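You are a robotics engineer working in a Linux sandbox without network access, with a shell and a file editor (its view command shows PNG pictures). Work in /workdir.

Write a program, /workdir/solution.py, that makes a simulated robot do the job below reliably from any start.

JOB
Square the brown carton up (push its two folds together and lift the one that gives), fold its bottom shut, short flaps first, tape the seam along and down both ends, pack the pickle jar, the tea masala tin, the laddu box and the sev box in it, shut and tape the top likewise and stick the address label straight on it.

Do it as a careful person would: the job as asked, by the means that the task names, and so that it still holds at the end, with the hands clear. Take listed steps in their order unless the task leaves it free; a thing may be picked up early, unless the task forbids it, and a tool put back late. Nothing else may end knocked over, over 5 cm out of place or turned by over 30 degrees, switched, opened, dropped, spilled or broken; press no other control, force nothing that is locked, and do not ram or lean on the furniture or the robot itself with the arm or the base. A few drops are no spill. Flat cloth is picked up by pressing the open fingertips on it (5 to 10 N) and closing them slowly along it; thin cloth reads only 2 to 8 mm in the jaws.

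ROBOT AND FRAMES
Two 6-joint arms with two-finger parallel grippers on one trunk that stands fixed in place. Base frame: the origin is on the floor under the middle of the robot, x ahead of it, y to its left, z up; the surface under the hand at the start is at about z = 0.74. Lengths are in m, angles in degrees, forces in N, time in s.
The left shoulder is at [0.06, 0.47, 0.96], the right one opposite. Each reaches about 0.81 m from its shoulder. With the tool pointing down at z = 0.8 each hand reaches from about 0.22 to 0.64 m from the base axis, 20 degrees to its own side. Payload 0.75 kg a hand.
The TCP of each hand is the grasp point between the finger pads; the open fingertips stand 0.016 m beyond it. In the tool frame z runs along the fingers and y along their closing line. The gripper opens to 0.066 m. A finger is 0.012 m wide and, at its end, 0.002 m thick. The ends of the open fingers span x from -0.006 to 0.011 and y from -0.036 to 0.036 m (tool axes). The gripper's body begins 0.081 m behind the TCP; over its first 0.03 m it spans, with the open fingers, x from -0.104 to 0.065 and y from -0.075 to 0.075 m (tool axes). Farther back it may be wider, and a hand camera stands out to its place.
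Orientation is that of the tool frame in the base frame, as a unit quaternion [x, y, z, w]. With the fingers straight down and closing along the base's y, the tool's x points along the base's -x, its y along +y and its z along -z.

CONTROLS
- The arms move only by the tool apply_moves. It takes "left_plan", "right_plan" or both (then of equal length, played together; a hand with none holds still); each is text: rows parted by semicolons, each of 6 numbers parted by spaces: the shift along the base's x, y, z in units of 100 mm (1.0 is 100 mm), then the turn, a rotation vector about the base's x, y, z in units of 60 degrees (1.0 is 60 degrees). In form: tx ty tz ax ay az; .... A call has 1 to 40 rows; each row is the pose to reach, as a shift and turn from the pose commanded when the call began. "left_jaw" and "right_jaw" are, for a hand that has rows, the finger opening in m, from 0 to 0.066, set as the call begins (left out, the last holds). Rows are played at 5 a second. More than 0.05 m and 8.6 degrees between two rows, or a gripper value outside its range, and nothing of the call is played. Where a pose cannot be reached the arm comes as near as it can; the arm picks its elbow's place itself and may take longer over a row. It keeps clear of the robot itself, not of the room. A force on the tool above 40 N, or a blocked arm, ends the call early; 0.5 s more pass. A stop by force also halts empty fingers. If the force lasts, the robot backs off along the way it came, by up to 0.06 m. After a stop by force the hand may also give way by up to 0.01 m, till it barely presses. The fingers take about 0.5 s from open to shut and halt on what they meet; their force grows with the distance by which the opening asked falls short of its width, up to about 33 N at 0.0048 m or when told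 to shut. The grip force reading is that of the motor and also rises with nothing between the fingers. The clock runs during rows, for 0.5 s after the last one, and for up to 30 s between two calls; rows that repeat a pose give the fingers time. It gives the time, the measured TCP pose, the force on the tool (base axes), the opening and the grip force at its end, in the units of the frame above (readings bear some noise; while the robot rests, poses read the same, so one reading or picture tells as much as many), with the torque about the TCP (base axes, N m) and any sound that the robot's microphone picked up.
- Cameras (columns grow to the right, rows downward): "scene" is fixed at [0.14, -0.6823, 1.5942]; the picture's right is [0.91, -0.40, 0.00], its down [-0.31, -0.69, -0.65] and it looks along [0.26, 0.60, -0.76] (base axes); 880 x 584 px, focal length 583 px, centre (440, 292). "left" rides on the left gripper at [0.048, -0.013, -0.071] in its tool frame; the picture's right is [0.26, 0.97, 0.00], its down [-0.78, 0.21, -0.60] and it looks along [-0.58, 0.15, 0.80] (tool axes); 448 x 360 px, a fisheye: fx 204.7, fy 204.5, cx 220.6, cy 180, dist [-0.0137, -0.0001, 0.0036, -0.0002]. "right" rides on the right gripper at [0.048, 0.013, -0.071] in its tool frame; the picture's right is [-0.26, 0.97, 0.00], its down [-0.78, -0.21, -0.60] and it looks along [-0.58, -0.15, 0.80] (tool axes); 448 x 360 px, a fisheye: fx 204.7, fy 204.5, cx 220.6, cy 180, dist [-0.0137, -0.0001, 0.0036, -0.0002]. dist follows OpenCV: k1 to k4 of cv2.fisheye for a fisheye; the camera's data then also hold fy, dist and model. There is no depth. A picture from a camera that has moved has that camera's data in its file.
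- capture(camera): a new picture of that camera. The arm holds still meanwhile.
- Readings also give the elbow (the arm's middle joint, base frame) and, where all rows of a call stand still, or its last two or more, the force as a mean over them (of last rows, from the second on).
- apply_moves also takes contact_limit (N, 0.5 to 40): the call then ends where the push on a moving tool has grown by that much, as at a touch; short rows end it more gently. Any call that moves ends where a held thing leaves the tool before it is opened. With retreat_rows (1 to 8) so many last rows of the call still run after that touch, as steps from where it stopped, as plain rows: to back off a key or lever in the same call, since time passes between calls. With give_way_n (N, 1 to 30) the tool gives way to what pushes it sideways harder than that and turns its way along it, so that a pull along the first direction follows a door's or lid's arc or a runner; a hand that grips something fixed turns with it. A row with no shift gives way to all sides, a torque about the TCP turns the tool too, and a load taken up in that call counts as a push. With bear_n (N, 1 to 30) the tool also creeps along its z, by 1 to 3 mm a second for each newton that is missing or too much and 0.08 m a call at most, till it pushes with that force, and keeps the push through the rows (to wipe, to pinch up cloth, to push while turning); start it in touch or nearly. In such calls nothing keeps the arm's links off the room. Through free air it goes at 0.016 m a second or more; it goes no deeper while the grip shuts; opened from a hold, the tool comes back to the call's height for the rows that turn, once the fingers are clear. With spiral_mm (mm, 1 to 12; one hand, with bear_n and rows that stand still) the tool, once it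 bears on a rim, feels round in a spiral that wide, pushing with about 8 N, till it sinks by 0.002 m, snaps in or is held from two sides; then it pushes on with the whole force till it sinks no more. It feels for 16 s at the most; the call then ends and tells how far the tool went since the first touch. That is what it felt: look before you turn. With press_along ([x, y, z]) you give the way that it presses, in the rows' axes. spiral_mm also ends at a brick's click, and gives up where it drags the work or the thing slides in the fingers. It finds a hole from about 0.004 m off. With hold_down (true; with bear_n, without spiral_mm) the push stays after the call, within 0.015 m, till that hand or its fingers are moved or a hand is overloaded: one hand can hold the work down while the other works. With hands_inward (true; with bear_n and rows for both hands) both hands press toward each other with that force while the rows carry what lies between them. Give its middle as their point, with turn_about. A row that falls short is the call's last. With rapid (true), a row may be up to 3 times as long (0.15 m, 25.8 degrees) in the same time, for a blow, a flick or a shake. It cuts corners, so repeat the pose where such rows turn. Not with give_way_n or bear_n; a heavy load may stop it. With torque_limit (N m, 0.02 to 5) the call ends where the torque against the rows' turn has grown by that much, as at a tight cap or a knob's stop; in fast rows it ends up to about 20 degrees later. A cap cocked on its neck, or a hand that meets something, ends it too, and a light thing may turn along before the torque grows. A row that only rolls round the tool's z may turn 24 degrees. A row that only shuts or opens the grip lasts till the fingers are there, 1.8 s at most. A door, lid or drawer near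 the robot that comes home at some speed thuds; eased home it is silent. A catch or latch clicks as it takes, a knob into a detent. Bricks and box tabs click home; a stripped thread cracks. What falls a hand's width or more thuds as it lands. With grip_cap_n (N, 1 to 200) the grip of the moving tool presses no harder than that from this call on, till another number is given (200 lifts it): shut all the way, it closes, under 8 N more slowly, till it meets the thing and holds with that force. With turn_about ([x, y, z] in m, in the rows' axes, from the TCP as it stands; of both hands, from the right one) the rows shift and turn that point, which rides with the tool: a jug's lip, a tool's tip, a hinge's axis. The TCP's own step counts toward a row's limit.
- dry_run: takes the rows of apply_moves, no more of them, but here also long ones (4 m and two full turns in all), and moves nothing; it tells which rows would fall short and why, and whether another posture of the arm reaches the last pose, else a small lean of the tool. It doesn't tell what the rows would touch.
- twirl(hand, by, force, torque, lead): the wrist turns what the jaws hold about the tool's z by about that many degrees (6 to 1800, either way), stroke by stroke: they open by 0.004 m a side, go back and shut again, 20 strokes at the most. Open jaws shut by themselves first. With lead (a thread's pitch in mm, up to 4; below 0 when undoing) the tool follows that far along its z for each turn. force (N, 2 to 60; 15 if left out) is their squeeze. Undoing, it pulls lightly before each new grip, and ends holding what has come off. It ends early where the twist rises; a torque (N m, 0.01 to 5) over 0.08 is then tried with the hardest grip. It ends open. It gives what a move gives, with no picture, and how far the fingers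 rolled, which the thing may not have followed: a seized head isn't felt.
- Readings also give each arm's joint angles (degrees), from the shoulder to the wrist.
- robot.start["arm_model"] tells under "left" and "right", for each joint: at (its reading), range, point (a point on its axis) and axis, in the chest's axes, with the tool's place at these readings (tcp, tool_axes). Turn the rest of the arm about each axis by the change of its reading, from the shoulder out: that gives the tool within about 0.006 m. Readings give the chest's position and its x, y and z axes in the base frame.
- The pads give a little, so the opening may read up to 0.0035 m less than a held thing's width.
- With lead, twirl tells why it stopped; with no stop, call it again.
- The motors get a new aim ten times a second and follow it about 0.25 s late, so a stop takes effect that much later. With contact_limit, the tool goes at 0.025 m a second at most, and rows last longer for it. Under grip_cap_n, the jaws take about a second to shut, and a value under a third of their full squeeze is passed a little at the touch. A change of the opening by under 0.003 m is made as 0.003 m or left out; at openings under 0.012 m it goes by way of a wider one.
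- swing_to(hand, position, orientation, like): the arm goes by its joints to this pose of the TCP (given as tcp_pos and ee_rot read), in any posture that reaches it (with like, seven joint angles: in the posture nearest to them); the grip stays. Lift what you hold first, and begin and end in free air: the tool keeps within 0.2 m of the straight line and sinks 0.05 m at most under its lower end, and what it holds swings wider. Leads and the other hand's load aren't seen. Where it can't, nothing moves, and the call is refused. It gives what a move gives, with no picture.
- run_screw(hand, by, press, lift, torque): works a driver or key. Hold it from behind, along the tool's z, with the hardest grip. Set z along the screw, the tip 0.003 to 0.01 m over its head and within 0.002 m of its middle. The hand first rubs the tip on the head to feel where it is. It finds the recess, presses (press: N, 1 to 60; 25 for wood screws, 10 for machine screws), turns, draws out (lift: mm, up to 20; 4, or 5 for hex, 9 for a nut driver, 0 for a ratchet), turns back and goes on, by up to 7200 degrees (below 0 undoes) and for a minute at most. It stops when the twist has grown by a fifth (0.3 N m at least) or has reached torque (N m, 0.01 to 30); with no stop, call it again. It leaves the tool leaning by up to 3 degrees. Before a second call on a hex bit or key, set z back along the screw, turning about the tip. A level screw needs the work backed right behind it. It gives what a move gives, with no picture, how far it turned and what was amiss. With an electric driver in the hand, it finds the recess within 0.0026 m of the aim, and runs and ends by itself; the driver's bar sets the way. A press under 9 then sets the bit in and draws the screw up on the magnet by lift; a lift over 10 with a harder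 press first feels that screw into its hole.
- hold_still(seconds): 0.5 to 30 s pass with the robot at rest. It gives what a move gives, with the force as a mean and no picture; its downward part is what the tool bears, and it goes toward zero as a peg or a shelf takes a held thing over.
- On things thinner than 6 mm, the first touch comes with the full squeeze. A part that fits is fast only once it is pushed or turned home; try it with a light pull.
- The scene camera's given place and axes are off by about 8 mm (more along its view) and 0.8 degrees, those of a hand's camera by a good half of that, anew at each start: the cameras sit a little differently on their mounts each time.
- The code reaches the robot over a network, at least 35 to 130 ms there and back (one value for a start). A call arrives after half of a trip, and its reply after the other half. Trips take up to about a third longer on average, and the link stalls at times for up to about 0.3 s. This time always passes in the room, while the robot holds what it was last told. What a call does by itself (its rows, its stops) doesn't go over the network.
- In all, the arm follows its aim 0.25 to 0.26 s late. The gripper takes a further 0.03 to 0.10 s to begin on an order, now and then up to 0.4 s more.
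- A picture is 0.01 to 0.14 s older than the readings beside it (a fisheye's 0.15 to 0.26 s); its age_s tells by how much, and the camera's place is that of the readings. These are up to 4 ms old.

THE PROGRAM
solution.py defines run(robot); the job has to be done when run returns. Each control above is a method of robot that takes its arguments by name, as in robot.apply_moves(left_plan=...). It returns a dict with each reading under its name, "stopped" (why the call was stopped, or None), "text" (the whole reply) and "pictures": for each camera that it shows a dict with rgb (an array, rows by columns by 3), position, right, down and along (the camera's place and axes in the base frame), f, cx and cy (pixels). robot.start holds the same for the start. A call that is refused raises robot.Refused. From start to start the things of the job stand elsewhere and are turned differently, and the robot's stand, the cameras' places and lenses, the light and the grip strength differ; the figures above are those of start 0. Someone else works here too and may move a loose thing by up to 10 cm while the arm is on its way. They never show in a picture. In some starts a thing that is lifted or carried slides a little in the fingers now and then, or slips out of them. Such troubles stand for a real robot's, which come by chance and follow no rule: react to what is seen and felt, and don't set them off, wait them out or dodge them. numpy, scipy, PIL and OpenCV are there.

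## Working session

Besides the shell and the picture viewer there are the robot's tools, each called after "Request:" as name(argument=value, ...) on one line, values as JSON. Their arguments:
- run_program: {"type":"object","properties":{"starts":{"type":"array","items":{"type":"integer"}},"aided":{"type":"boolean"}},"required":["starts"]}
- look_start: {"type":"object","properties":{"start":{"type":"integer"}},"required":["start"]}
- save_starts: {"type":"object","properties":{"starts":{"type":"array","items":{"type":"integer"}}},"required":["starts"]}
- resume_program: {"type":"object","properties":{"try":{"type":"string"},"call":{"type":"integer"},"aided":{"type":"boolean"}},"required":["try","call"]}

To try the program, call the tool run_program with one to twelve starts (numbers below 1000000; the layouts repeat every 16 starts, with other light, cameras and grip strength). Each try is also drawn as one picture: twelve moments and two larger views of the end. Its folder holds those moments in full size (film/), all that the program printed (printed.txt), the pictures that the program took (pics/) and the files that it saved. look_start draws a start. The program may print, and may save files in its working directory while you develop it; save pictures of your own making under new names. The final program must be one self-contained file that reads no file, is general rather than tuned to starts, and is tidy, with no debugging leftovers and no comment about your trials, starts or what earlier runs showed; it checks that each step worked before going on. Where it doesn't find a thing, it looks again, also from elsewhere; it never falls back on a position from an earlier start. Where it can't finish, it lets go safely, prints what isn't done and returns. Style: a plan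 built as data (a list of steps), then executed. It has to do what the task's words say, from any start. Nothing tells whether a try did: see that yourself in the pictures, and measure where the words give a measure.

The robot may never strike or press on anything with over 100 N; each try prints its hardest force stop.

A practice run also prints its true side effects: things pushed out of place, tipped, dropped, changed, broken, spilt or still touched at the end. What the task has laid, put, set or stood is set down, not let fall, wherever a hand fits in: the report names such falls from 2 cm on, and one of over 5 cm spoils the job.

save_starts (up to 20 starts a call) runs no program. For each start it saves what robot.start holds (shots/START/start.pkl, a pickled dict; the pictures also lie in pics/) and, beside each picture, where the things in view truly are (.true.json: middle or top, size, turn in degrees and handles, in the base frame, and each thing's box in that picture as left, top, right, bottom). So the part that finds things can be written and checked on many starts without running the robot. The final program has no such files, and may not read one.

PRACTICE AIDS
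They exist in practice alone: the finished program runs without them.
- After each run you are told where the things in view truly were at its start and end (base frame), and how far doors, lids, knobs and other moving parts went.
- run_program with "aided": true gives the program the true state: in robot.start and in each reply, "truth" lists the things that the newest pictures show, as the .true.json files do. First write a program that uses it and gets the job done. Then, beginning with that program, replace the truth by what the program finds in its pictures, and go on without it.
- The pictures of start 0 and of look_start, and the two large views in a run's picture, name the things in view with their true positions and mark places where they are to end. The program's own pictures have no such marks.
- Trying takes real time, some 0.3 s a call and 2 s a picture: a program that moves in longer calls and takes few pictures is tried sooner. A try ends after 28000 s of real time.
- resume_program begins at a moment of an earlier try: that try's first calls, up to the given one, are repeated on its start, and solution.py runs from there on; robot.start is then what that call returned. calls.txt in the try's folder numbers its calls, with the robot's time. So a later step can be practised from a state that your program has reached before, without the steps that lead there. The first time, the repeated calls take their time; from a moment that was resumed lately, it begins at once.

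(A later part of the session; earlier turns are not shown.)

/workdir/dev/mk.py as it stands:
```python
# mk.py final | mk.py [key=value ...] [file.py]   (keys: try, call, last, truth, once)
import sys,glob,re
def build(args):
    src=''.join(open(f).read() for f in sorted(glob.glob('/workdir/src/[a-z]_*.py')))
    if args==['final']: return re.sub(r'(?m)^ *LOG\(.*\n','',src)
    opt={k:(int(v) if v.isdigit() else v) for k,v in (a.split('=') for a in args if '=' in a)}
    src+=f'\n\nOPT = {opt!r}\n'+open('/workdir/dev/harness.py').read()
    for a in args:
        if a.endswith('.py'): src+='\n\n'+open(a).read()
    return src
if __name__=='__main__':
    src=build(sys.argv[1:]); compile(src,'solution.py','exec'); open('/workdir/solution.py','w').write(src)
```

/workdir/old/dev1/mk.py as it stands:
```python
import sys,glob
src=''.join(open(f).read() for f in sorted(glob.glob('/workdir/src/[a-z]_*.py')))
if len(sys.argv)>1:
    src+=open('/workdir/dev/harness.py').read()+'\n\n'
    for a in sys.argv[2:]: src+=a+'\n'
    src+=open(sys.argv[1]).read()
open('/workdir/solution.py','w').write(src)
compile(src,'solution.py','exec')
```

```bash
cd /workdir; ls; wc -l src/*; awk '/^== 10 /,0' runs/088_start64/log.txt | grep -v -E "vantage|choose hugging|choose carrying" | cut -c1-220 | head -120
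```

```text
dev
old
pics
runs
shots
solution.py
src
start0
tmp
   247 src/a_base.py
   111 src/b_arm.py
   298 src/c_rig.py
   150 src/d_sight.py
   134 src/e_flat.py
   133 src/f_carton.py
    86 src/g_things.py
   213 src/h_job.py
   280 src/i_square.py
   189 src/j_carry.py
   142 src/k_flaps.py
   304 src/l_tape.py
   238 src/m_pack.py
    88 src/z_plan.py
  2613 total
== 10 stand it on its bottom [213] sim 490 real 957
   mv 214 ('l', [-1, 1, 3, 1, -1, 0], [-2, 2, 2]) ('r', [0, -2, 2, -1, -1, 0], [-1, -2, 1])
  track [216] (447 -6 -91.4 th90.2 n0 f0 l0 r0 R90) q0.45 0.3s true (446 -2 -90.4 th90.3 n1 f1 l0 r0 R90)
   mv 217 ('l', [0, 0, 1, 0, 0, 0], [-1, 4, 2]) ('r', [1, 1, 1, 0, 0, 0], [0, -4, 3])
   mv 218 ('l', [1, 0, 0, 0, 0, 0], [-2, 2, 1]) ('r', [-1, -1, -1, 0, 0, 0], [-1, -1, 2])
   mv 219 ('l', [0, 0, 0, 0, 0, 0], [-4, 4, 3]) ('r', [0, 0, 0, 0, 0, 0], [-2, -4, 3])
   mv 220 ('l', [2, 0, 0, 0, 0, 1], [-3, 4, 3]) ('r', [2, 1, 0, 0, 0, -1], [-3, -5, 3])
   mv 221 ('l', [2, 0, -1, 0, 0, 1], [0, 0, 1]) ('r', [2, 0, -3, -1, 0, -1], [-4, -4, 0])
   mv 222 ('l', [3, -1, -1, 1, 0, 1], [0, 1, -2]) ('r', [2, 1, -1, -1, 0, -2], [-1, 0, -3])
   mv 223 ('l', [-4, 0, -1, 0, 0, -1], [3, -3, 0]) ('r', [-4, 1, 0, -1, 0, 1], [3, 3, 0])
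  track [225] (429 11 -89.3 th90.1 n0 f0 l0 r0 R90) q0.42 0.5s true (382 13 -89.9 th90.3 n1 f1 l1 r0 R0)
!! [225] attempt 0 Failure("the carton isn't where it was to be set") [('stand_up', 1732), ('carry', 1722)]
  (again)
   mv 227 ('l', [0, 0, 0, 0, 0, 0], [2, -3, 0]) ('r', [0, 0, 0, 0, 0, 0], [2, 2, 0])
   mv 228 ('l', [3, 1, 2, 0, 0, 0], [0, 0, -2]) ('r', [5, 0, 2, 0, 0, -1], [1, 0, -2])
   mv 229 ('l', [2, -2, 4, 0, 0, 0], [4, -1, 0])
   mv 230 ('r', [-6, 0, 1, 1, 0, 0], [2, 1, 1])
   mv 231 ('l', [-3, -1, -4, 0, 0, 0], [-1, 3, 0]) ('r', [1, 3, -5, 0, 0, 0], [-2, -2, -2])
  track [233] (423 8 -90.7 th88.8 n0 f0 l0 r0 R90) q0.48 0.4s true (382 13 -89.9 th90.3 n1 f1 l1 r0 R0)
   mv 234 ('l', [-1, 4, 1, 1, 0, 0], [-1, 3, 2]) ('r', [1, -6, 2, -1, -1, 0], [-1, -3, 2])
  track [236] (429 11 -90.1 th88.8 n0 f0 l0 r0 R90) q0.30 0.4s true (382 13 -90.0 th90.3 n1 f0 l1 r0 R0)
   mv 237 ('l', [0, -1, 0, 0, 0, 0], [-2, 3, 1]) ('r', [0, 0, 0, 0, 0, 0], [-1, -3, 1])
   mv 238 ('l', [1, 0, -1, 0, 0, 0], [-1, 3, 2]) ('r', [0, 2, 1, 0, 0, 0], [-1, -3, 1])
   mv 239 ('l', [0, -1, 0, 0, 0, 0], [0, 2, 2]) ('r', [0, 1, -1, 0, 0, 0], [-1, -3, 2])
!! [239] attempt 1 Failure('a short flap was missed') [('stand_up', 1732), ('carry', 1714)]
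  (again)
   mv 241 ('l', [1, 0, 0, 0, 0, 0], [-1, 2, 2]) ('r', [1, 0, 1, 0, 0, 0], [-1, -2, 1])
   mv 242 ('l', [-1, 2, -1, 1, 0, 0], [1, -3, -3]) ('r', [-2, -2, 1, 0, 0, 0], [1, 2, -2])
   mv 243 ('l', [0, -4, 7, 0, 0, 0], [4, 0, 1])
   mv 244 ('r', [2, 5, 5, 1, 0, -1], [2, 0, 1])
   mv 245 ('l', [0, 1, -7, 0, 0, 0], [-3, 3, -1]) ('r', [-1, 0, -8, 0, 1, 0], [-2, -2, -1])
  track [247] (463 13 -92.5 th89.4 n0 f0 l0 r0 R90) q0.52 0.5s true (418 18 -92.8 th90.3 n1 f1 l1 r0 R0)
   mv 248 ('l', [1, 2, 3, 1, -1, 0], [-2, 4, 2]) ('r', [3, -3, 4, -1, -1, 0], [-1, -3, 2])
  track [250] (468 15 -92.5 th89.4 n0 f0 l0 r0 R90) q0.23 0.7s true (420 19 -92.2 th90.3 n1 f0 l1 r0 R0)
   mv 251 ('l', [1, 0, 0, 0, 0, 0], [-2, 2, 1]) ('r', [-2, 0, -1, 0, 0, 0], [-2, -2, 1])
   mv 252 ('l', [-1, 1, -1, 0, 0, 0], [-2, 2, 2]) ('r', [0, 0, -2, 0, 0, 0], [-1, -3, 2])
   mv 253 ('l', [1, -1, 0, 0, 0, 0], [-1, 2, 2]) ('r', [1, 1, 1, 0, 0, 0], [0, 0, 1])
!! [253] attempt 2 Failure('a short flap was missed') [('stand_up', 1732), ('carry', 1714)]
  (again)
   mv 255 ('l', [0, 0, -1, 0, 0, 0], [1, 2, 2]) ('r', [0, 0, -1, 0, 0, 0], [-1, -3, 1])
   mv 256 ('l', [-1, 3, -2, 1, 0, 0], [1, -3, -2]) ('r', [-2, -3, 0, -1, 0, 0], [1, 3, -2])
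   mv 257 ('l', [1, -6, 7, 0, 0, 1], [1, 0, -2])
   mv 258 ('r', [0, 3, 5, 0, 0, -1], [3, 0, 1])
   mv 259 ('l', [-1, 0, -9, 1, 1, 0], [-3, 4, -1]) ('r', [1, 3, -7, 0, 1, 0], [-3, -3, 0])
  track [261] (502 11 -91.2 th88.4 n0 f0 l0 r0 R90) q0.52 0.6s true (458 16 -92.4 th90.3 n1 f1 l1 r0 R0)
   mv 262 ('l', [1, 7, 4, 1, -1, 0], [-2, 3, 1]) ('r', [0, -6, 2, -1, -1, 0], [-3, -2, 1])
  track [264] (498 11 -92.1 th88.4 n0 f0 l0 r0 R90) q0.12 0.3s true (459 16 -92.1 th90.3 n1 f1 l1 r0 R0)
   mv 265 ('l', [-1, -1, -1, 0, 0, 0], [-2, 3, 2]) ('r', [0, 1, 0, 0, 0, 0], [-1, -3, 1])
   mv 266 ('l', [0, -1, -1, 0, 0, 0], [-2, 2, 2]) ('r', [1, -1, -1, 0, 0, 0], [-2, -3, 1])
   mv 267 ('l', [0, 0, 0, 0, 0, 0], [0, 2, 2]) ('r', [0, 1, 0, 0, 0, 0], [-1, -1, 2])
!! [267] attempt 3 Failure('a short flap was missed') [('stand_up', 1732), ('carry', 1714)]
  (again)
   mv 269 ('l', [0, 0, 0, 0, 0, 0], [-2, 2, 2]) ('r', [0, 0, 0, 0, 0, 0], [-2, -1, 2])
   mv 270 ('l', [-2, 2, -2, 1, 0, 0], [1, -3, -2]) ('r', [-2, -1, 1, 0, 0, 0], [1, 2, -2])
   mv 271 ('l', [2, -3, 7, 0, 0, 1], [3, -2, 1])
   mv 272 ('r', [0, 4, 6, 0, 0, -1], [2, 0, 0])
   mv 273 ('l', [0, -3, -5, 0, 1, -1], [-4, 1, 0]) ('r', [-2, 2, -10, 0, 1, 0], [-3, -3, 0])
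  track [275] (543 10 -90.0 th88.7 n0 f0 l0 r0 R90) q0.48 0.4s true (498 14 -91.2 th90.3 n1 f1 l1 r0 R0)
   mv 276 ('l', [-1, 4, 1, 1, -1, 0], [-1, 3, 2]) ('r', [3, -6, 3, -1, -1, 0], [-2, -3, 1])
  track [278] (546 7 -93.2 th88.7 n0 f0 l0 r0 R90) q0.26 0.3s true (501 15 -89.9 th90.3 n1 f0 l1 r0 R0)
   mv 279 ('l', [-1, 1, 0, 0, 0, 0], [-2, 2, 2]) ('r', [-1, 0, -1, 0, 0, 0], [-3, -3, 1])
   mv 280 ('l', [0, 1, -2, 0, 0, 0], [-3, 2, 2]) ('r', [-1, -1, -1, 0, 0, 0], [-2, -2, 2])
   mv 281 ('l', [0, 0, 0, 0, 0, 1], [-1, 3, 1]) ('r', [1, 2, 0, 1, 0, 0], [-2, -2, 1])
!! [281] attempt 4 Failure('a short flap was missed') [('stand_up', 1732), ('carry', 1714)]
  (again)
STOPPED at 10 stand it on its bottom
   mv 283 ('l', [1, -1, 1, 0, 0, 0], [-1, 1, 2]) ('r', [-1, -1, 0, 0, 0, 0], [-3, -3, 2])
   mv 284 ('l', [-2, 1, -1, 0, 0, 0], [2, -3, -2]) ('r', [0, -1, 0, -1, 0, 0], [2, 4, -2])
   mv 285 ('l', [2, -3, 6, 0, 0, 1], [3, -1, 1])
   mv 286 ('r', [0, 3, 8, 1, 0, -1], [2, 1, 1])
```

```bash
cd /workdir; cat src/j_carry.py
```

```text
# ---------------------------------------------------------------- carrying and turning the carton

# How far the carton may be shoved, and how far it turns on the way.
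SHOVES = ([(distance, 0) for distance in (0.02, 0.035, 0.05, 0.065, 0.08, 0.11)]
          + [(distance, side * 200 * distance) for distance in (0.05, 0.08, 0.11, 0.14, 0.17) for side in (-1, 1)])


def pinch(carton, wall, slant, flip, along, depth=0.016, away=0.0):
    """The tool's pose with its pads on a flap, the hand slanting along the hinge. An away of 1 draws it off the flap."""
    return carton.flap(wall) @ tool(vec(along, 0, FLAP - depth), turn(Y, slant) @ -Z, Y * flip).ahead(-away * (0.024 + 1.3 * depth))


def lifted(start, end, lift):
    return [start.toward(end, share).but(lift=lift * min(1, 8 * share, 8 * (1 - share))) for share in np.linspace(0, 1, 17)]


def free_spot(job, carton, xs, ys):
    """The carton at that one of the places where it has room, the first of each being the handiest."""
    return max((carton.but(x=x, y=y) for x, y in product(xs, ys)),
               key=lambda c: min(job.carton_room(c), 0.02) - 0.2 * np.hypot(c.x - xs[0], c.y - ys[0]))


def lying_spot(job, carton):
    return free_spot(job, carton.but(yaw=-90.0), (0.435, 0.45), (0.0, 0.02, -0.02, 0.04, -0.04))


def gape(job):
    """How wide the jaws come at a flap: wider on every other attempt, in case it stands otherwise than it seems to."""
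    return 0.032 + 0.022 * (job.attempt % 2)


def carrying(job, end):
    """The room that the hands have to carry the carton by its short flaps, their grips and the carton's way."""
    start = job.carton
    way = [start.toward(start.but(left=0.0, right=0.0), share) for share in (0, 0.33, 0.67)]
    way += lifted(start.but(left=0.0, right=0.0), end.but(left=0.0, right=0.0), 0.015)

    def legs(hand, *option):
        poses = [pinch(carton, hand, *option) for carton in way[:1] + way[3::2]]
        return [Leg([pinch(start, hand, *option, 1), poses[0]], gape(job), [hand + " flap"]), Leg(poses, 0.0, ignore=PANELS)]
    options = product(range(-60, 61, 10), (1, -1), (-0.03, -0.015, 0, 0.015, 0.03), (0.016, 0.007)[:1 + bool(start.roll)])
    return *job.best_pair(options, legs, lambda slant, flip, along, depth: 0.1 * abs(along) + 0.3 * (0.016 - depth)), way


def carry(job, end):
    """Takes the carton by its two short flaps and sets it down elsewhere."""
    start = job.carton
    room, grips, way = carrying(job, end)
    if room < CRAMPED:
        raise Failure("the hands have no room to carry the carton")

    def hands(carton, away=0.0):
        return {hand: pinch(carton, hand, *grips[hand], away) for hand in HANDS}
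    job.travel(**hands(start, 1), jaws=dict.fromkeys(HANDS, gape(job)), rest=2)
    job.mind_carton()
    job.move(**hands(start, 0.8), speed=0.06, rest=1)
    job.move(**hands(start), speed=0.05, rest=1)
    job.move(jaws=dict.fromkeys(HANDS, 0.0), rest=4, free=False)
    if min(map(job.width, HANDS)) < 0.0012:
        raise Failure("a short flap was missed")
    job.guesses.append(way[-1])
    job.move(**{hand: [hands(carton)[hand] for carton in way] for hand in HANDS}, speed=0.08, spin=25, rest=1, free=False)
    job.note_carton(way[-1])
    job.move(jaws=dict.fromkeys(HANDS, 0.03), rest=3)
    job.back_off(*HANDS)
    job.post, carton = way[-1], job.look(way[-1], start)
    if carton.roll != end.roll or carton.pose.gap(way[-1].pose)[0] > 0.025 or abs(carton.yaw - end.yaw) > 10:
        raise Failure("the carton isn't where it was to be set")


def stand_up(job):
    """Stands the carton, working end up, clear of the goods and yet with all of it in the left arm's reach."""
    y = np.clip(min(job.places[name].p[1] for name in GOODS) - 0.225, -0.03, 0.01)
    x = min(0.375, 0.39 + 1.7 * y)
    end = free_spot(job, job.carton.but(roll=0.0, yaw=-90.0), (x, x - 0.015, x + 0.015), (y, y - 0.02, y + 0.02))
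    if job.carton.roll and carrying(job, end)[0] < 0.003:
        carry(job, lying_spot(job, job.carton))
    carry(job, end)


def hug(carton, hand, splay, slant, flip, gap):
    """The tool's pose with open jaws astride a near upright edge, the edge of one pad on the end wall."""
    near = -X * SIDE[hand]
    c, s = cos_sin(splay)
    along = -(Y * s + near * c) * cos_sin(slant)[0] - Z * cos_sin(slant)[1]
    pose = tool(near * 0.041 + Y * (BOARD / 2 + gap) + Z * 0.008, along, (near * s - Y * c) * flip)
    return carton.panel(hand) @ pose @ Pose((0.006 * np.sign(pose.R[1, 0]), 0.033 * flip, -0.016))


def hugging(job):
    """The room that the hands have to take the carton between them and lay it down, their grips and the carton's way."""
    start = job.carton
    way = lifted(start, lying_spot(job, start.but(roll=-90.0)), 0.008)

    def legs(hand, *option):
        return [Leg([hug(start, hand, *option, 0.008).ahead(-0.04), hug(start, hand, *option, 0)], 0.066, PANELS),
                Leg([hug(carton, hand, *option, -0.016) for carton in way[::2]], 0.066, ignore=PANELS)]
    return *job.best_pair(product((45, 50, 55), range(20, 51, 5), (1, -1)), legs,
                          lambda splay, slant, flip: 1e-4 * (abs(splay - 55) + abs(slant - 35))), way


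def shoved(carton, wall, distance, yaw):
    """The carton's way as it is pushed away from one of its walls, along an arc."""
    way = [carton]
    for _ in range(4):
        x, y, _ = way[-1].pose.p - distance / 4 * way[-1].but(yaw=way[-1].yaw + yaw / 8).panel(wall).R[:, 1]
        way.append(carton.but(x=x, y=y, yaw=way[-1].yaw + yaw / 4))
    return way


def shoving(job, wall, way):
    """The room, the hand and its legs for pushing the standing carton along a way with open jaws.

    They push on that wall, or, if the carton stands open on its bottom, on the inside of the opposite one."""
    start = way[0]
    out = start.panel(wall).R[:, 1]
    spots = [start.panel(wall) @ vec(0, 0.007, min(0.02, TABLE + 0.083 - start.pose.p[2]))]
    if start.under and max(start[4:8]) < 20:
        spots.append(start.panel(WALLS[WALLS.index(wall) ^ 1]) @ vec(0, -0.007, 0.032))

    def legs(hand, spot, *form):
        first = tips_at(spot, attitude(*form))
        return [Leg([first.shifted(0.02 * out)], 0.066),
                Leg([carton.pose @ start.pose.inv() @ first for carton in way], 0.066, ignore=PANELS + GOODS * bool(start.under))]
    options = [(spot, *form) for spot in spots for form in attitudes(out, (25, 35, 45), (-25, 0, 25), (0, 180))]
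    best = [(*job.ranked(hand, options, legs, lambda spot, azimuth, lean, sway, roll: 2e-4 * abs(sway))[0], hand) for hand in HANDS]
    room, option, hand = max(best, key=lambda choice: choice[0])
    return room, hand, legs(hand, *option)


def shove(job, way, hand, legs):
    job.park(other(hand))
    job.travel(**{hand: legs[0].poses[0]}, jaws={hand: 0.066}, rest=1)
    job.move(**{hand: legs[1].poses}, speed=0.05, spin=15, rest=1)
    job.note_carton(way[-1])
    job.back_off(hand)
    job.look(way[-1], way[2])


def make_room(job, room):
    """Shoves the carton about, if need be, till the room that is asked for is there. Short straight pushes from the near side are best."""
    def worth(wall, way):
        with job.supposing(way[-1]):
            cost = np.dot(way[0].pose.gap(way[-1].pose), (0.03, 3e-5)) + 0.004 * (wall != "near")
            return min(room(), job.carton_room(way[-1]), 0.01) - cost
    for _ in range(4):
        present = room()
        if present > 0.004:
            return
        ways = [(wall, shoved(job.carton, wall, *size)) for wall in WALLS for size in SHOVES]
        ranking = sorted(((worth(wall, way), wall, way) for wall, way in ways), reverse=True)
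        plans = ((way, *shoving(job, wall, way)) for value, wall, way in ranking if value > present)
        plan = next(((way, hand, legs) for way, slack, hand, legs in plans if slack > CRAMPED / 2), None)
        if plan is None:
            return
        LOG('  shove', plan[1], fmt(job.carton), fmt(plan[0][-1]), round(present, 4), round(ranking[0][0], 4))
        shove(job, *plan)


def keep_post(job, room=lambda: AMPLE):
    """Shoves the carton back toward where it was last set down, if it has slid off or the room asked for is lacking."""
    make_room(job, lambda: min(room(), 0.015 - np.dot(job.carton.pose.gap(job.post.pose), (1, 0.0015)) / 3))


def tip_over(job):
    """Takes the carton between both hands and lays it down, its taped end away from the robot."""
    if job.carton.roll:
        return
    make_room(job, lambda: hugging(job)[0])
    room, grips, way = hugging(job)
    if room < CRAMPED:
        raise Failure("the hands have no room to tip the carton over")
    start, end = way[0], way[-1]
    job.guesses += [end.flipped(), end.but(roll=0.0)]

    def hands(carton, gap, back=0.0):
        return {hand: hug(carton, hand, *grips[hand], gap).ahead(-back) for hand in HANDS}
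    job.travel(**hands(start, 0.008, 0.04), jaws=dict.fromkeys(HANDS, 0.066), rest=2)
    job.mind_carton()
    job.move(**hands(start, 0.008), speed=0.05, rest=1)
    job.move(**hands(start, -0.016), speed=0.03, rest=2, free=False)
    job.move(**{hand: [hands(carton, -0.016)[hand] for carton in way] for hand in HANDS}, speed=0.07, spin=25, rest=1, free=False)
    job.move(**hands(end, 0.008), speed=0.05)
    job.note_carton(end.flipped())
    job.back_off(*HANDS)
    if job.look(end.flipped(), start.toward(end.but(roll=0.0), 0.3)).roll == 0:
        raise Failure("the carton did not tip over")
```

```bash
cd /workdir; cat src/f_carton.py; cat src/h_job.py
```

```text
# ---------------------------------------------------------------- the erected carton

WALLS = ("near", "far", "left", "right")
FLAPS = tuple(wall + " flap" for wall in WALLS)
PANELS = WALLS + FLAPS + tuple(wall + " foot" for wall in WALLS)
HINGES = vec(0.048, 0.048, 0.044, 0.044)
PANEL_HALVES = np.array([(span / 2 + BOARD / 2, BOARD / 2, hinge) for span, hinge in zip((LENGTH, LENGTH, WIDTH, WIDTH), HINGES)]
                        + [(span / 2 - 0.003, BOARD / 2, FLAP / 2) for span in (LENGTH, LENGTH, WIDTH, WIDTH)] * 2)


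class Carton(namedtuple("Carton", "x y yaw corner near far left right roll under lift", defaults=[0.0] * 7)):
    """The carton on the table. Its x runs along it toward the robot's right, its z toward the end being worked on.

    corner is the angle between two walls (90: square); near, far, left and right are the angles of the flaps at the
    working end and under is that of the other four (90: shut). With a roll of 0 it stands, working end up; with
    one of 90 it lies, that end toward the robot."""

    def but(self, **changes):
        return self._replace(**changes)

    def toward(self, end, share):
        return Carton(*(np.array(self) + share * (np.array(end) - np.array(self))))

    def shut(self):
        return Carton(*self[:3], *[90.0] * 5, *self[8:])

    @property
    def is_shut(self):
        return self == self.shut()

    def flipped(self):
        """The same lying carton, reckoned from its other end."""
        return Carton(self.x, self.y, self.yaw, 180 - self.corner, *[self.under] * 4, self.roll + 180, 90.0)

    @cached_property
    def _panels(self):
        """The middles and axes of walls and flaps in the carton's frame; y points out of a panel's outer face."""
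        c, s = cos_sin(self.corner)
        out = np.array([-Y, Y, (-s, c, 0), (s, -c, 0)])
        along = out[:, [1, 0, 2]] * (1, -1, 0)
        walls = np.array([(-c * WIDTH, -s * WIDTH, 0), (c * WIDTH, s * WIDTH, 0), -X * LENGTH, X * LENGTH]) / 2 + out * BOARD / 2
        middles, axes = [walls], [np.stack([along, out, np.tile(Z, (4, 1))], 2)]
        for end, angles in ((Z, self[4:8]), (-Z, [self.under] * 4)):
            c, s = cos_sin(np.array(angles)[:, None])
            middles.append(walls + HINGES[:, None] * end + FLAP / 2 * (end * c - out * s))
            axes.append(np.stack([along * end[2], out * c + end * s, end * c - out * s], 2))
        return np.concatenate(middles), np.concatenate(axes)

    @cached_property
    def pose(self):
        R = turn(Z, self.yaw) @ turn(X, self.roll)
        middles, axes = self._panels
        lowest = (middles @ R[2] - (np.abs(R[2] @ axes) * PANEL_HALVES).sum(1)).min()
        return Pose((self.x, self.y, TABLE + self.lift - lowest), R)

    @property
    def top(self):
        """The frame in the middle of the working end, on the level of the long flaps' hinges."""
        return self.pose.ahead(HINGES[0])

    def panel(self, name):
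        return self.pose @ Pose(*(part[PANELS.index(name)] for part in self._panels))

    def flap(self, wall, angle=None):
        """The frame on the hinge of a flap of the working end, z toward its free edge."""
        return (self if angle is None else self.but(**{wall: angle})).panel(wall + " flap").ahead(-FLAP / 2)

    def solids(self):
        middles, axes = self._panels
        return [Solid(Pose(p, R), half, colour="card") for p, R, half in zip(self.pose @ middles, self.pose.R @ axes, PANEL_HALVES)]

    def points(self):
        """Points spread over all its panels."""
        grid = np.array(list(product(np.linspace(-1, 1, 7), [0], np.linspace(-1, 1, 4))))
        return np.concatenate([solid.pose @ (grid * solid.half) for solid in self.solids()])


def roam(views, carton):
    """The carton, shifted and turned to where it accounts for most of the pictures."""
    shifts = np.arange(-0.12, 0.121, 0.03)
    places = np.array(carton[:3]) + list(product(shifts, shifts, range(-45, 46, 15)))
    return max((Carton(*place, *carton[3:]) for place in places if place[0] < 0.56), key=lambda each: overlap(views, each.solids()))


def flap_angle(views, carton, wall, expected):
    """The angle of a flap that the pictures bear out best. Inside the carton's outline, only its free edge tells."""
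    angles = np.arange(-75, 91, 3.0)
    solids = [carton.but(**{wall: angle}).solids() for angle in angles]
    doubt = np.interp(np.abs(angles - expected), (5, 30, 50, 85), (0, 18, 18, 36))
    scores = np.array([overlap(views, each) for each in solids]) / 10 - doubt
    for i in np.flatnonzero(scores > scores.max() - 40):
        for view in views:
            for _, marks, _, _, weights in edge_finds(view, solids[i], 2.5, PANELS.index(wall + " flap")):
                scores[i] += np.nansum(np.minimum(4 * weights[marks[:, 2] > 0.034], 2) - 0.5)
    return angles[scores.argmax()]


def track_carton(views, guesses, rigid=False):
    """The carton as the pictures show it, starting from the likeliest of the guesses, and how well it fits."""
    steps = vec(0.02, 0.02, 8, 8, 20, 20, 20, 20)

    def freedom(carton):
        return 3 if rigid or carton.is_shut else 4 if carton.roll else 8

    def varied(carton, values):
        return Carton(*values, *carton[len(values):])

    def search(guess):
        def score(values):
            carton = varied(guess, values)
            strain = np.abs((np.array(carton[:8]) - guess[:8]) / steps) @ (0, 0, 0, 4, 60, 60, 60, 60)
            strain += 50 * max(max(carton[4:8]) - 92, 0) + 100 * max(abs(carton.corner - 90) - 2, 0) * (not guess.roll)
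            strain += 1e6 * max(np.hypot(carton.x - guess.x, carton.y - guess.y) - 0.15, 0)
            return overlap(views, carton.solids()) - strain
        free = freedom(guess)
        values, best = climb(score, np.r_[climb(score, guess[:3], steps[:3])[0], guess[3:free]], steps[:free])
        return best, varied(guess, values), guess

    def refined(rough):
        free = min(freedom(rough), 4)
        values, quality = fit_edges(views, lambda values: varied(rough, values).solids(), rough[:free], steps[:free] / 3)
        return varied(rough, values), quality

    def settled(carton):
        for _ in range(2 * (freedom(carton) == 8)):
            carton = refined(carton)[0]
            for wall in WALLS:
                carton = carton.but(**{wall: flap_angle(views, carton, wall, getattr(guesses[0], wall))})
        return refined(carton)
    _, found, guess = max(search(guess) for guess in guesses)
    return max(settled(found), settled(guess), key=lambda fit: fit[1] - 0.05 * (fit[0].pose.gap(found.pose)[0] > 0.005))


# ---------------------------------------------------------------- what is known, and looking

def carried(grip, balls):
    """Balls given in a thing's frame, in that of the tool that holds it."""
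    return np.c_[grip.inv() @ balls[:, :3], balls[:, 3]]


class Job(Rig):
    """The rig together with what is known of the things round it."""

    def __init__(self, robot):
        super().__init__(robot)
        self.mounts = {hand: self.read(hand).inv() @ View(robot.start["pictures"][hand]).pose for hand in HANDS}
        self.carton = self.post = self.edge = None
        self.views = []
        self.guesses = []
        self.places = {}
        self.gun_rest = self.gun_home = None
        self.held = {}
        self.attempt = 0
        self.fold_level = self.fold_offset = 0.0

    def note_carton(self, carton):
        self.carton = carton
        self.solids.update({name: [solid] for name, solid in zip(PANELS, carton.solids())})

    @contextmanager
    def supposing(self, carton, *later):
        """For planning: as if the carton were so, and the later places of it were taken as well."""
        known = self.carton
        self.note_carton(carton)
        self.solids["later"] = [solid for each in later for solid in each.solids()]
        try:
            yield
        finally:
            self.note_carton(known)
            self.solids["later"] = []

    def note_thing(self, name, pose):
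        self.places[name] = pose
        self.solids[name] = parts_at(name, pose)

    def note_held(self, hand, name, grip, balls):
        """Takes note of a thing in a hand: the tool's pose in the thing's frame, and balls that cover the thing."""
        self.held[hand] = (name, grip)
        self.load[hand] = carried(grip, balls)
        if name != LABEL:
            self.solids.pop(name, None)

    def note_let_go(self, hand):
        self.held.pop(hand, None)
        self.load[hand] = np.zeros((0, 4))

    def holds(self, name):
        return self.held.get(THINGS[name].hand, [None])[0] == name

    def open_jaws(self, *hands):
        return {hand: 0.066 for hand in hands if hand not in self.held}

    def carton_room(self, carton):
        """The least gap between the carton, were it so, and the things round it or the edge of the table."""
        points = carton.points()
        gaps = [solid.distance(points).min() for name, solids in self.solids.items()
                if name not in PANELS + ("table",) for solid in solids]
        feet = points[points[:, 2] < TABLE + 0.008]
        return min(gaps + list((feet - self.edge.p) @ self.edge.R[:, 0] + 0.04))

    def vantage(self, hand, target, azimuth, dip, distance, beside=None):
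        """A tool pose from which the hand's camera sees a target, looking about that way and that far down."""
        def legs(hand, swing, rise, roll, further):
            R = turn(Z, azimuth + swing) @ turn(Y, dip + rise) @ turn(X, roll)
            camera = tool(target - (distance + further) * R[:, 0], R[:, 0], -R[:, 2]) @ Pose(R=turn(X, -22))
            return [Leg([camera @ self.mounts[hand].inv()], 0.066)]
        options = product((0, -20, 20), (0, -12, 12), range(-150, 151, 30), (0, 0.05))
        option = self.choose(hand, options, legs, lambda swing, rise, roll, further: 1e-4 * (abs(swing) + abs(rise)) + 0.05 * further, beside)
        return legs(hand, *option)[0].poses[0]

    def peek(self, hand, target, azimuth, dip, distance):
        self.travel(**{hand: self.vantage(hand, target, azimuth, dip, distance)}, jaws=self.open_jaws(hand), rest=2)
        return self.view(hand)

    def look(self, *guesses):
        """Looks at the carton with both hands, if need be from several sides, and takes note of how it is."""
        guesses = guesses or tuple(dict.fromkeys([self.carton, *self.guesses]))
        self.guesses += guesses
        self.note_carton(guesses[0])
        target, views = self.carton.pose.p + 0.02 * Z, []
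        for swing, dip, distance in ((0, 52, 0.28), (20, 65, 0.3), (-20, 42, 0.33)):
            poses, beside = {}, np.array([[(0, 0, 0, 0)]])
            for hand in HANDS:
                azimuth = heading(target - shoulder(hand)) - SIDE[hand] * swing
                poses[hand] = self.vantage(hand, target, azimuth, dip, distance, beside)
                beside = self.sweep(hand, Leg([poses[hand]], 0.066))
            self.travel(**poses, jaws=self.open_jaws(*HANDS), rest=2)
            views += [self.view(hand) for hand in HANDS]
            carton, quality = track_carton(views, guesses)
            if quality < 0.38:
                carton, quality = track_carton(views, [roam(views, guess) for guess in guesses])
            if quality >= 0.38:
                self.note_carton(carton)
                self.views, self.guesses = views, [carton]
                return carton
        raise Failure("the carton can't be made out")

    def scan(self, hand, dip=75):
        """Pictures that between them show a hand's side of the table."""
        targets = [vec(x, ZONES[hand][0][1], TABLE + 0.04) for x in (0.41, 0.55)]
        return [self.peek(hand, target, heading(target - shoulder(hand)), dip, 0.3) for target in targets]

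    def find(self, name):
        """Looks for a thing close up where it was, else on its whole side of the table, and takes note of it."""
        hand = THINGS[name].hand
        for dip in (75, 60, 85):
            near, quality = self.places.get(name), 0.0
            if near:
                target = near @ focus(name)
                pose, quality = find_thing([self.peek(hand, target, heading(target - shoulder(hand)), dip, 0.2)], name, near)
            if quality < 0.5:
                pose, quality = find_thing(self.scan(hand, dip), name)
            if quality > 0.42:
                self.note_thing(name, pose)
                if near and np.linalg.norm(pose @ focus(name) - target) < 0.04:
                    return pose
        raise Failure(f"the {name} can't be found")

    def confirm(self, name):
        """Makes sure, from where the hand is, that a thing still rests where it did. Returns its pose."""
        known = self.places[name]
        pose, quality = find_thing([self.view(THINGS[name].hand)], name, known, 0)
        if quality < 0.42 or np.linalg.norm(pose @ focus(name) - known @ focus(name)) > 0.02:
            raise Failure(f"the {name} isn't where it was")
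        self.note_thing(name, pose)
        return pose

    def glance(self, *hands):
        """The carton as it looks from where the hands are, how well it fits and how far it has shifted."""
        carton, quality = track_carton([self.view(hand) for hand in hands], [self.carton], rigid=True)
        return carton, quality, carton.pose.gap(self.carton.pose)[0]

    def confirm_carton(self, *hands):
        """Makes sure that the carton is still where it was, and takes note of its exact place."""
        carton, quality, shift = self.glance(*hands)
        if quality > 0.3 and shift < 0.015:
            self.note_carton(carton if quality > 0.45 else self.carton)
        elif self.attempt < 2 or quality > 0.55:
            raise Failure("the carton isn't where it was")

    def mind_carton(self):
        """Stops short if the carton has clearly been moved."""
        _, quality, shift = self.glance(*HANDS)
        if quality > 0.45 and shift > 0.025 and self.attempt < 3:
            raise Failure("the carton has been moved")

    def park(self, *hands):
        away = [hand for hand in hands if self.goal(hand).gap(parked(hand))[0] > 0.03]
        if away:
            self.travel(**{hand: parked(hand) for hand in away})


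def attitudes(out, leans, sways=range(-45, 46, 15), rolls=range(0, 360, 45)):
    """Options for a hand that points down: the way out, its lean toward that and across it, and its roll."""
    return list(product([heading(out)], leans, sways, rolls))


def attitude(azimuth, lean, sway, roll):
    return turn(Z, azimuth) @ turn(X, -sway) @ turn(Y, lean) @ turn(Z, roll) @ turn(Y, 180)


def tips_at(point, R):
    """The tool's pose with the middle of its fingertips at a point."""
    return Pose(point, R).ahead(-0.016)


def calibrate(job):
    """Looks at the flat carton from many sides with both hands, and so learns its place and the arms' errors."""
    rough, score = max((search_flat(job.view(camera)) for camera in ("scene", "right")), key=lambda find: find[1])
    sightings, views = [], []
    for hand in HANDS[::-1]:
        job.park(other(hand))
        for pose in survey_poses(hand, rough.p, job.mounts[hand]):
            if sum(sighting["hand"] == hand for sighting in sightings) < 7:
                job.move(**{hand: pose}, speed=0.2, spin=40, by_joints=True, rest=2)
                views.append((hand, job.view(hand)))
                sightings += filter(None, [sight_flat(views[-1][1], hand)])
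    if min(sum(sighting["hand"] == hand for sighting in sightings) for hand in HANDS) < 4:
        raise Failure("the flat carton can't be made out")
    errors, flat, misfits = solve_errors(sightings, sightings[-1]["rough"])
    LOG('calibrated', flat.p, heading(flat.R[:, 0]), misfits.round(1), [errors[h].values for h in HANDS])
    if (misfits > 8).sum() > 2:
        raise Failure("the pictures of the flat carton don't agree")
    job.errors = errors
    for hand, view in views:
        view.pose = errors[hand].true_camera(view.read, view.joints)
    job.edge = find_table_edge([view for _, view in views])
    if job.edge is None:
        raise Failure("the edge of the table can't be made out")
    job.note_carton(Carton(*flat.p[:2], heading(flat.R[:, 0]), 2.0, roll=90.0))


def survey(job):
    """Finds the goods, the tape gun and the label."""
    for hand in HANDS:
        views = job.scan(hand)
        for name in (name for name, thing in THINGS.items() if thing.hand == hand):
            pose, quality = find_thing(views, name)
            if quality > 0.25:
                job.note_thing(name, pose)
            if quality < 0.5:
                job.find(name)
    middle = np.mean([job.places[name].p for name in GOODS], axis=0)
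    job.solids["tray"] = [block((0, 0, 0.006), (0.215, 0.215, 0.012)).placed(flat_pose(*middle[:2], heading(job.places[LADDU].R[:, 0])))]
```

```bash
cd /workdir; cat dev/off.py; cat dev/t_track.py; ls runs/088_start64/v | head -80
```

```text
from util import *
import mk
G={'__name__':'x'}; exec(mk.build([]),G); G['LOG']=lambda *a:None; globals().update({k:v for k,v in G.items() if not k.startswith('__')})
def state(run,n):
    job=G['_live'](pickle.load(open(rundir(run)+f'/state_{n}.pkl','rb')))['job']; job.state={h+'_width':0.066 for h in HANDS}; return job
def fakejob(n):
    job=G['_live'](pickle.load(open(f'/workdir/tmp/fake/{n}/job.pkl','rb')))['job']; job.state={h+'_width':0.066 for h in HANDS}; return job
def logged(run):
    f=open(rundir(run)+'/log.pkl','rb'); out={}
    while True:
        try: e=pickle.load(f)
        except EOFError: return out
        out[e['n']]=e
def contacts(job,hand,k=4):
    q=job.joints(hand)+job.errors[hand].values[:6]; b=job.balls(hand,[q])[0]; out=[]
    for name,solids in job.solids.items():
        for s in solids:
            d=s.distance(b[:,:3])-b[:,3]; out.append((round(d.min()*1000),name,int(d.argmin())))
    return sorted(out)[:k]
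def stepstate(d,idx):
    import re
    m=re.search(r'^== %d .*?\[(\d+)\]'%idx,open(d+'/log.txt').read(),re.M) if os.path.exists(d+'/log.txt') else None
    if not m or not os.path.exists(d+f'/state_{m[1]}.pkl'): return None
    job=G['_live'](pickle.load(open(d+f'/state_{m[1]}.pkl','rb')))['job']; job.state={h+'_width':0.066 for h in HANDS}; return job
# t_track.py run[/call,call] ... : re-run the tracker on kept cases, sheet of the last ones
from util import *
import time
G=load_src(); G['LOG']=print; globals().update(G)
def fmt(c): return '(%4.0f %4.0f %6.1f th%5.1f n%3.0f f%3.0f l%3.0f r%3.0f R%.0f)' % (c.x * 1000, c.y * 1000, *c[2:9]) if c else ''
ims=[]
for a in sys.argv[1:]:
    r,_,n=a.partition('/')
    for c in cases(rundir(r),'track',G):
        if n and int(c['id'][-4:]) not in map(int,n.split(',')): continue
        gs=list(c['guesses'])
        t0=time.time(); K,q=track_carton(c['views'],gs,c.get('rigid',False))
        print(c['id'],fmt(K),'q%.2f'%q,'%.1fs'%(time.time()-t0),'true',fmt(c['truth']))
        for v in c['views'][-2:]:
            ims.append(overlay(v,K.solids(),1.5,G=G))
            if n: ims.append(cv2.resize((np.dstack([v.colours['card']]*3)*255).astype(np.uint8),None,fx=1.5,fy=1.5))
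sheet(ims[-12:],4,'/workdir/tmp/a.png',0.7)
0001_scene.pkl
0002_right.pkl
0005_right.pkl
0007_right.pkl
0009_right.pkl
0011_right.pkl
0013_right.pkl
0015_right.pkl
0017_right.pkl
0020_left.pkl
0022_left.pkl
0024_left.pkl
0026_left.pkl
0028_left.pkl
0030_left.pkl
0032_left.pkl
0034_left.pkl
0036_findlad.pkl
0036_findpic.pkl
0036_findsev.pkl
0036_findtea.pkl
0036_left.pkl
0038_right.pkl
0040_findadd.pkl
0040_findtap.pkl
0040_right.pkl
0043_right.pkl
0043_track.pkl
0048_left.pkl
0049_right.pkl
0049_track.pkl
0052_right.pkl
0052_track.pkl
0057_left.pkl
0058_right.pkl
0058_track.pkl
0060_left.pkl
0061_right.pkl
0061_track.pkl
0095_left.pkl
0096_right.pkl
0096_track.pkl
0098_left.pkl
0099_right.pkl
0099_track.pkl
0107_left.pkl
0108_right.pkl
0108_track.pkl
0110_left.pkl
0111_right.pkl
0111_track.pkl
0119_left.pkl
0120_right.pkl
0120_track.pkl
0122_left.pkl
0123_right.pkl
0123_track.pkl
0128_left.pkl
0129_right.pkl
0129_track.pkl
0131_left.pkl
0132_right.pkl
0132_track.pkl
0147_left.pkl
0148_right.pkl
0148_track.pkl
0154_left.pkl
0155_right.pkl
0155_track.pkl
0157_findtap.pkl
0157_right.pkl
0159_findtap.pkl
0159_right.pkl
0164_heldtap.pkl
0164_right.pkl
0166_heldtap.pkl
0166_right.pkl
0183_heldtap.pkl
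0183_right.pkl
0188_findtap.pkl
```

```bash
cd /workdir/dev; ls ../runs/088_start64/v | grep track | tr '\n' ' '; python3 t_track.py 88_64/225,233; cat util.py
```

```text
0043_track.pkl 0049_track.pkl 0052_track.pkl 0058_track.pkl 0061_track.pkl 0096_track.pkl 0099_track.pkl 0108_track.pkl 0111_track.pkl 0120_track.pkl 0123_track.pkl 0129_track.pkl 0132_track.pkl 0148_track.pkl 0155_track.pkl 0191_track.pkl 0202_track.pkl 0205_track.pkl 0213_track.pkl 0216_track.pkl 0225_track.pkl 0233_track.pkl 0236_track.pkl 0247_track.pkl 0250_track.pkl 0261_track.pkl 0264_track.pkl 0275_track.pkl 0278_track.pkl 088_64/0225 ( 429   11  -89.3 th 90.1 n  0 f  0 l  0 r  0 R90) q0.42 0.4s true ( 382   13  -89.9 th 90.3 n  1 f  1 l  1 r  0 R0)
088_64/0233 ( 423    8  -90.7 th 88.8 n  0 f  0 l  0 r  0 R90) q0.48 0.3s true ( 382   13  -89.9 th 90.3 n  1 f  1 l  1 r  0 R0)
import sys,json,pickle,glob,os
sys.path.insert(0,'/workdir/src')
import numpy as np, cv2
from PIL import Image
np.set_printoptions(precision=4,suppress=True,linewidth=200)
def load_src(files=None):
    g={}
    for f in sorted(glob.glob('/workdir/src/[a-z]_*.py')):
        if files and os.path.basename(f)[0] not in files: continue
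        exec(compile(open(f).read(),f,'exec'),g)
    g={k:v for k,v in g.items() if not k.startswith('__')}
    return g
def loadpic(path):
    d=json.load(open(path[:-4]+'.json')); d['rgb']=np.array(Image.open(path).convert('RGB')); return d
def truth(start):
    T={}
    for c in ['scene','left','right']:
        for t in json.load(open(f'/workdir/shots/{start}/pics/000_{c}.true.json'))['things']: T[t['name']]=t
    return T
def sheet(ims,cols,path,scale=1.0):
    ims=[np.array(Image.open(i).convert('RGB')) if isinstance(i,str) else i for i in ims]
    ims=[cv2.resize(i,None,fx=scale,fy=scale,interpolation=cv2.INTER_CUBIC if scale>1 else cv2.INTER_AREA) if scale!=1 else i for i in ims]
    h=max(i.shape[0] for i in ims); w=max(i.shape[1] for i in ims)
    rows=(len(ims)+cols-1)//cols
    W=np.zeros((rows*h,cols*w,3),np.uint8)
    for k,i in enumerate(ims):
        if i.ndim==2: i=np.dstack([i]*3)
        W[k//cols*h:k//cols*h+i.shape[0],k%cols*w:k%cols*w+i.shape[1]]=i
    Image.fromarray(W).save(path)
def draw(view,segs,s=2,col=(0,255,0),im=None,pose=None):
    if im is None: im=cv2.resize(view.rgb,None,fx=s,fy=s,interpolation=cv2.INTER_CUBIC)
    for a,b in segs:
        P=np.linspace(a,b,12); q=(view.project(P,pose)+0.5)*s-0.5
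        cv2.polylines(im,[np.round(np.clip(q,-1e4,1e4)*16).astype(np.int32)],False,col,1,cv2.LINE_AA,4)
    return im
def lastrun(k=1): return sorted(glob.glob('/workdir/runs/*'),key=lambda p:(int(os.path.basename(p).split('_')[0]),os.path.getmtime(p)))[-k]
def live(o,G):
    if isinstance(o,dict):
        if '__carton__' in o: return G['Carton'](*o['__carton__'])
        d={k:live(v,G) for k,v in o.items() if k!='__cls__'}
        if '__cls__' in o:
            if 'cylinder' in d: d['rounding'] = d['half'][0] if d.pop('cylinder') else 0.0
            obj=object.__new__(G[o['__cls__']]); obj.__dict__.update(d); return obj
        return d
    if isinstance(o,(list,tuple)): return type(o)(live(v,G) for v in o)
    return o
def views(run,G):
    return {os.path.basename(f)[:-4]:live(pickle.load(open(f,'rb')),G) for f in sorted(glob.glob(run+'/v/*.pkl')) if f[:-4].split('_')[-1] in ('left','right','scene')}
def rundir(r):
    """'59_13' -> runs/059_start13"""
    if r is None: return lastrun()
    a=r.split('_'); return sorted(glob.glob('/workdir/runs/%03d_start%s'%(int(a[0]),a[1] if len(a)>1 else '*')))[0]
def getview(run,name,G): return live(pickle.load(open(f'{run}/v/{name}.pkl','rb')),G)
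def cases(run,kind,G):
    for f in sorted(glob.glob(f'{run}/v/*_{kind}*.pkl')):
        c=live(pickle.load(open(f,'rb')),G); c['id']=os.path.basename(run).replace('start','')+'/'+os.path.basename(f)[:4]
        c['views']=[getview(run,v,G) for v in c['views']]; yield c

def overlay(view,solids,s=2,im=None,col=(0,255,0),G=None):
    if im is None:
        im=view.rgb.copy(); h=view.hidden>0; im[h]=(im[h]*0.6+np.array([60,0,60])).astype(np.uint8)
        im=cv2.resize(im,None,fx=s,fy=s,interpolation=cv2.INTER_CUBIC)
    for i,marks,found,normal,w in G['edge_finds'](view,solids,2.5):
        q=(view.project(solids[i].pose@marks)+0.5)*s-0.5
        for a,ww in zip(q,w):
            if np.isfinite(ww): cv2.circle(im,tuple(np.round(a*16).astype(int)),16,col if ww>0.6 else (0,255,255) if ww>0.2 else (255,0,255),-1,cv2.LINE_AA,4)
    return im
def start_view(s,c,G):
    v=G['View'](loadpic(f'/workdir/shots/{s}/pics/000_{c}.png')); st=pickle.load(open(f'/workdir/shots/{s}/start.pkl','rb'))
    for h in ('left','right'):
        q=np.delete(np.array(st[h+'_joint angles']),2); b=G['arm_balls'](h,q,G['hand_balls'](h,st[h+'_width'])); v.hide(b+[0,0,0,0.003])
    return v
```

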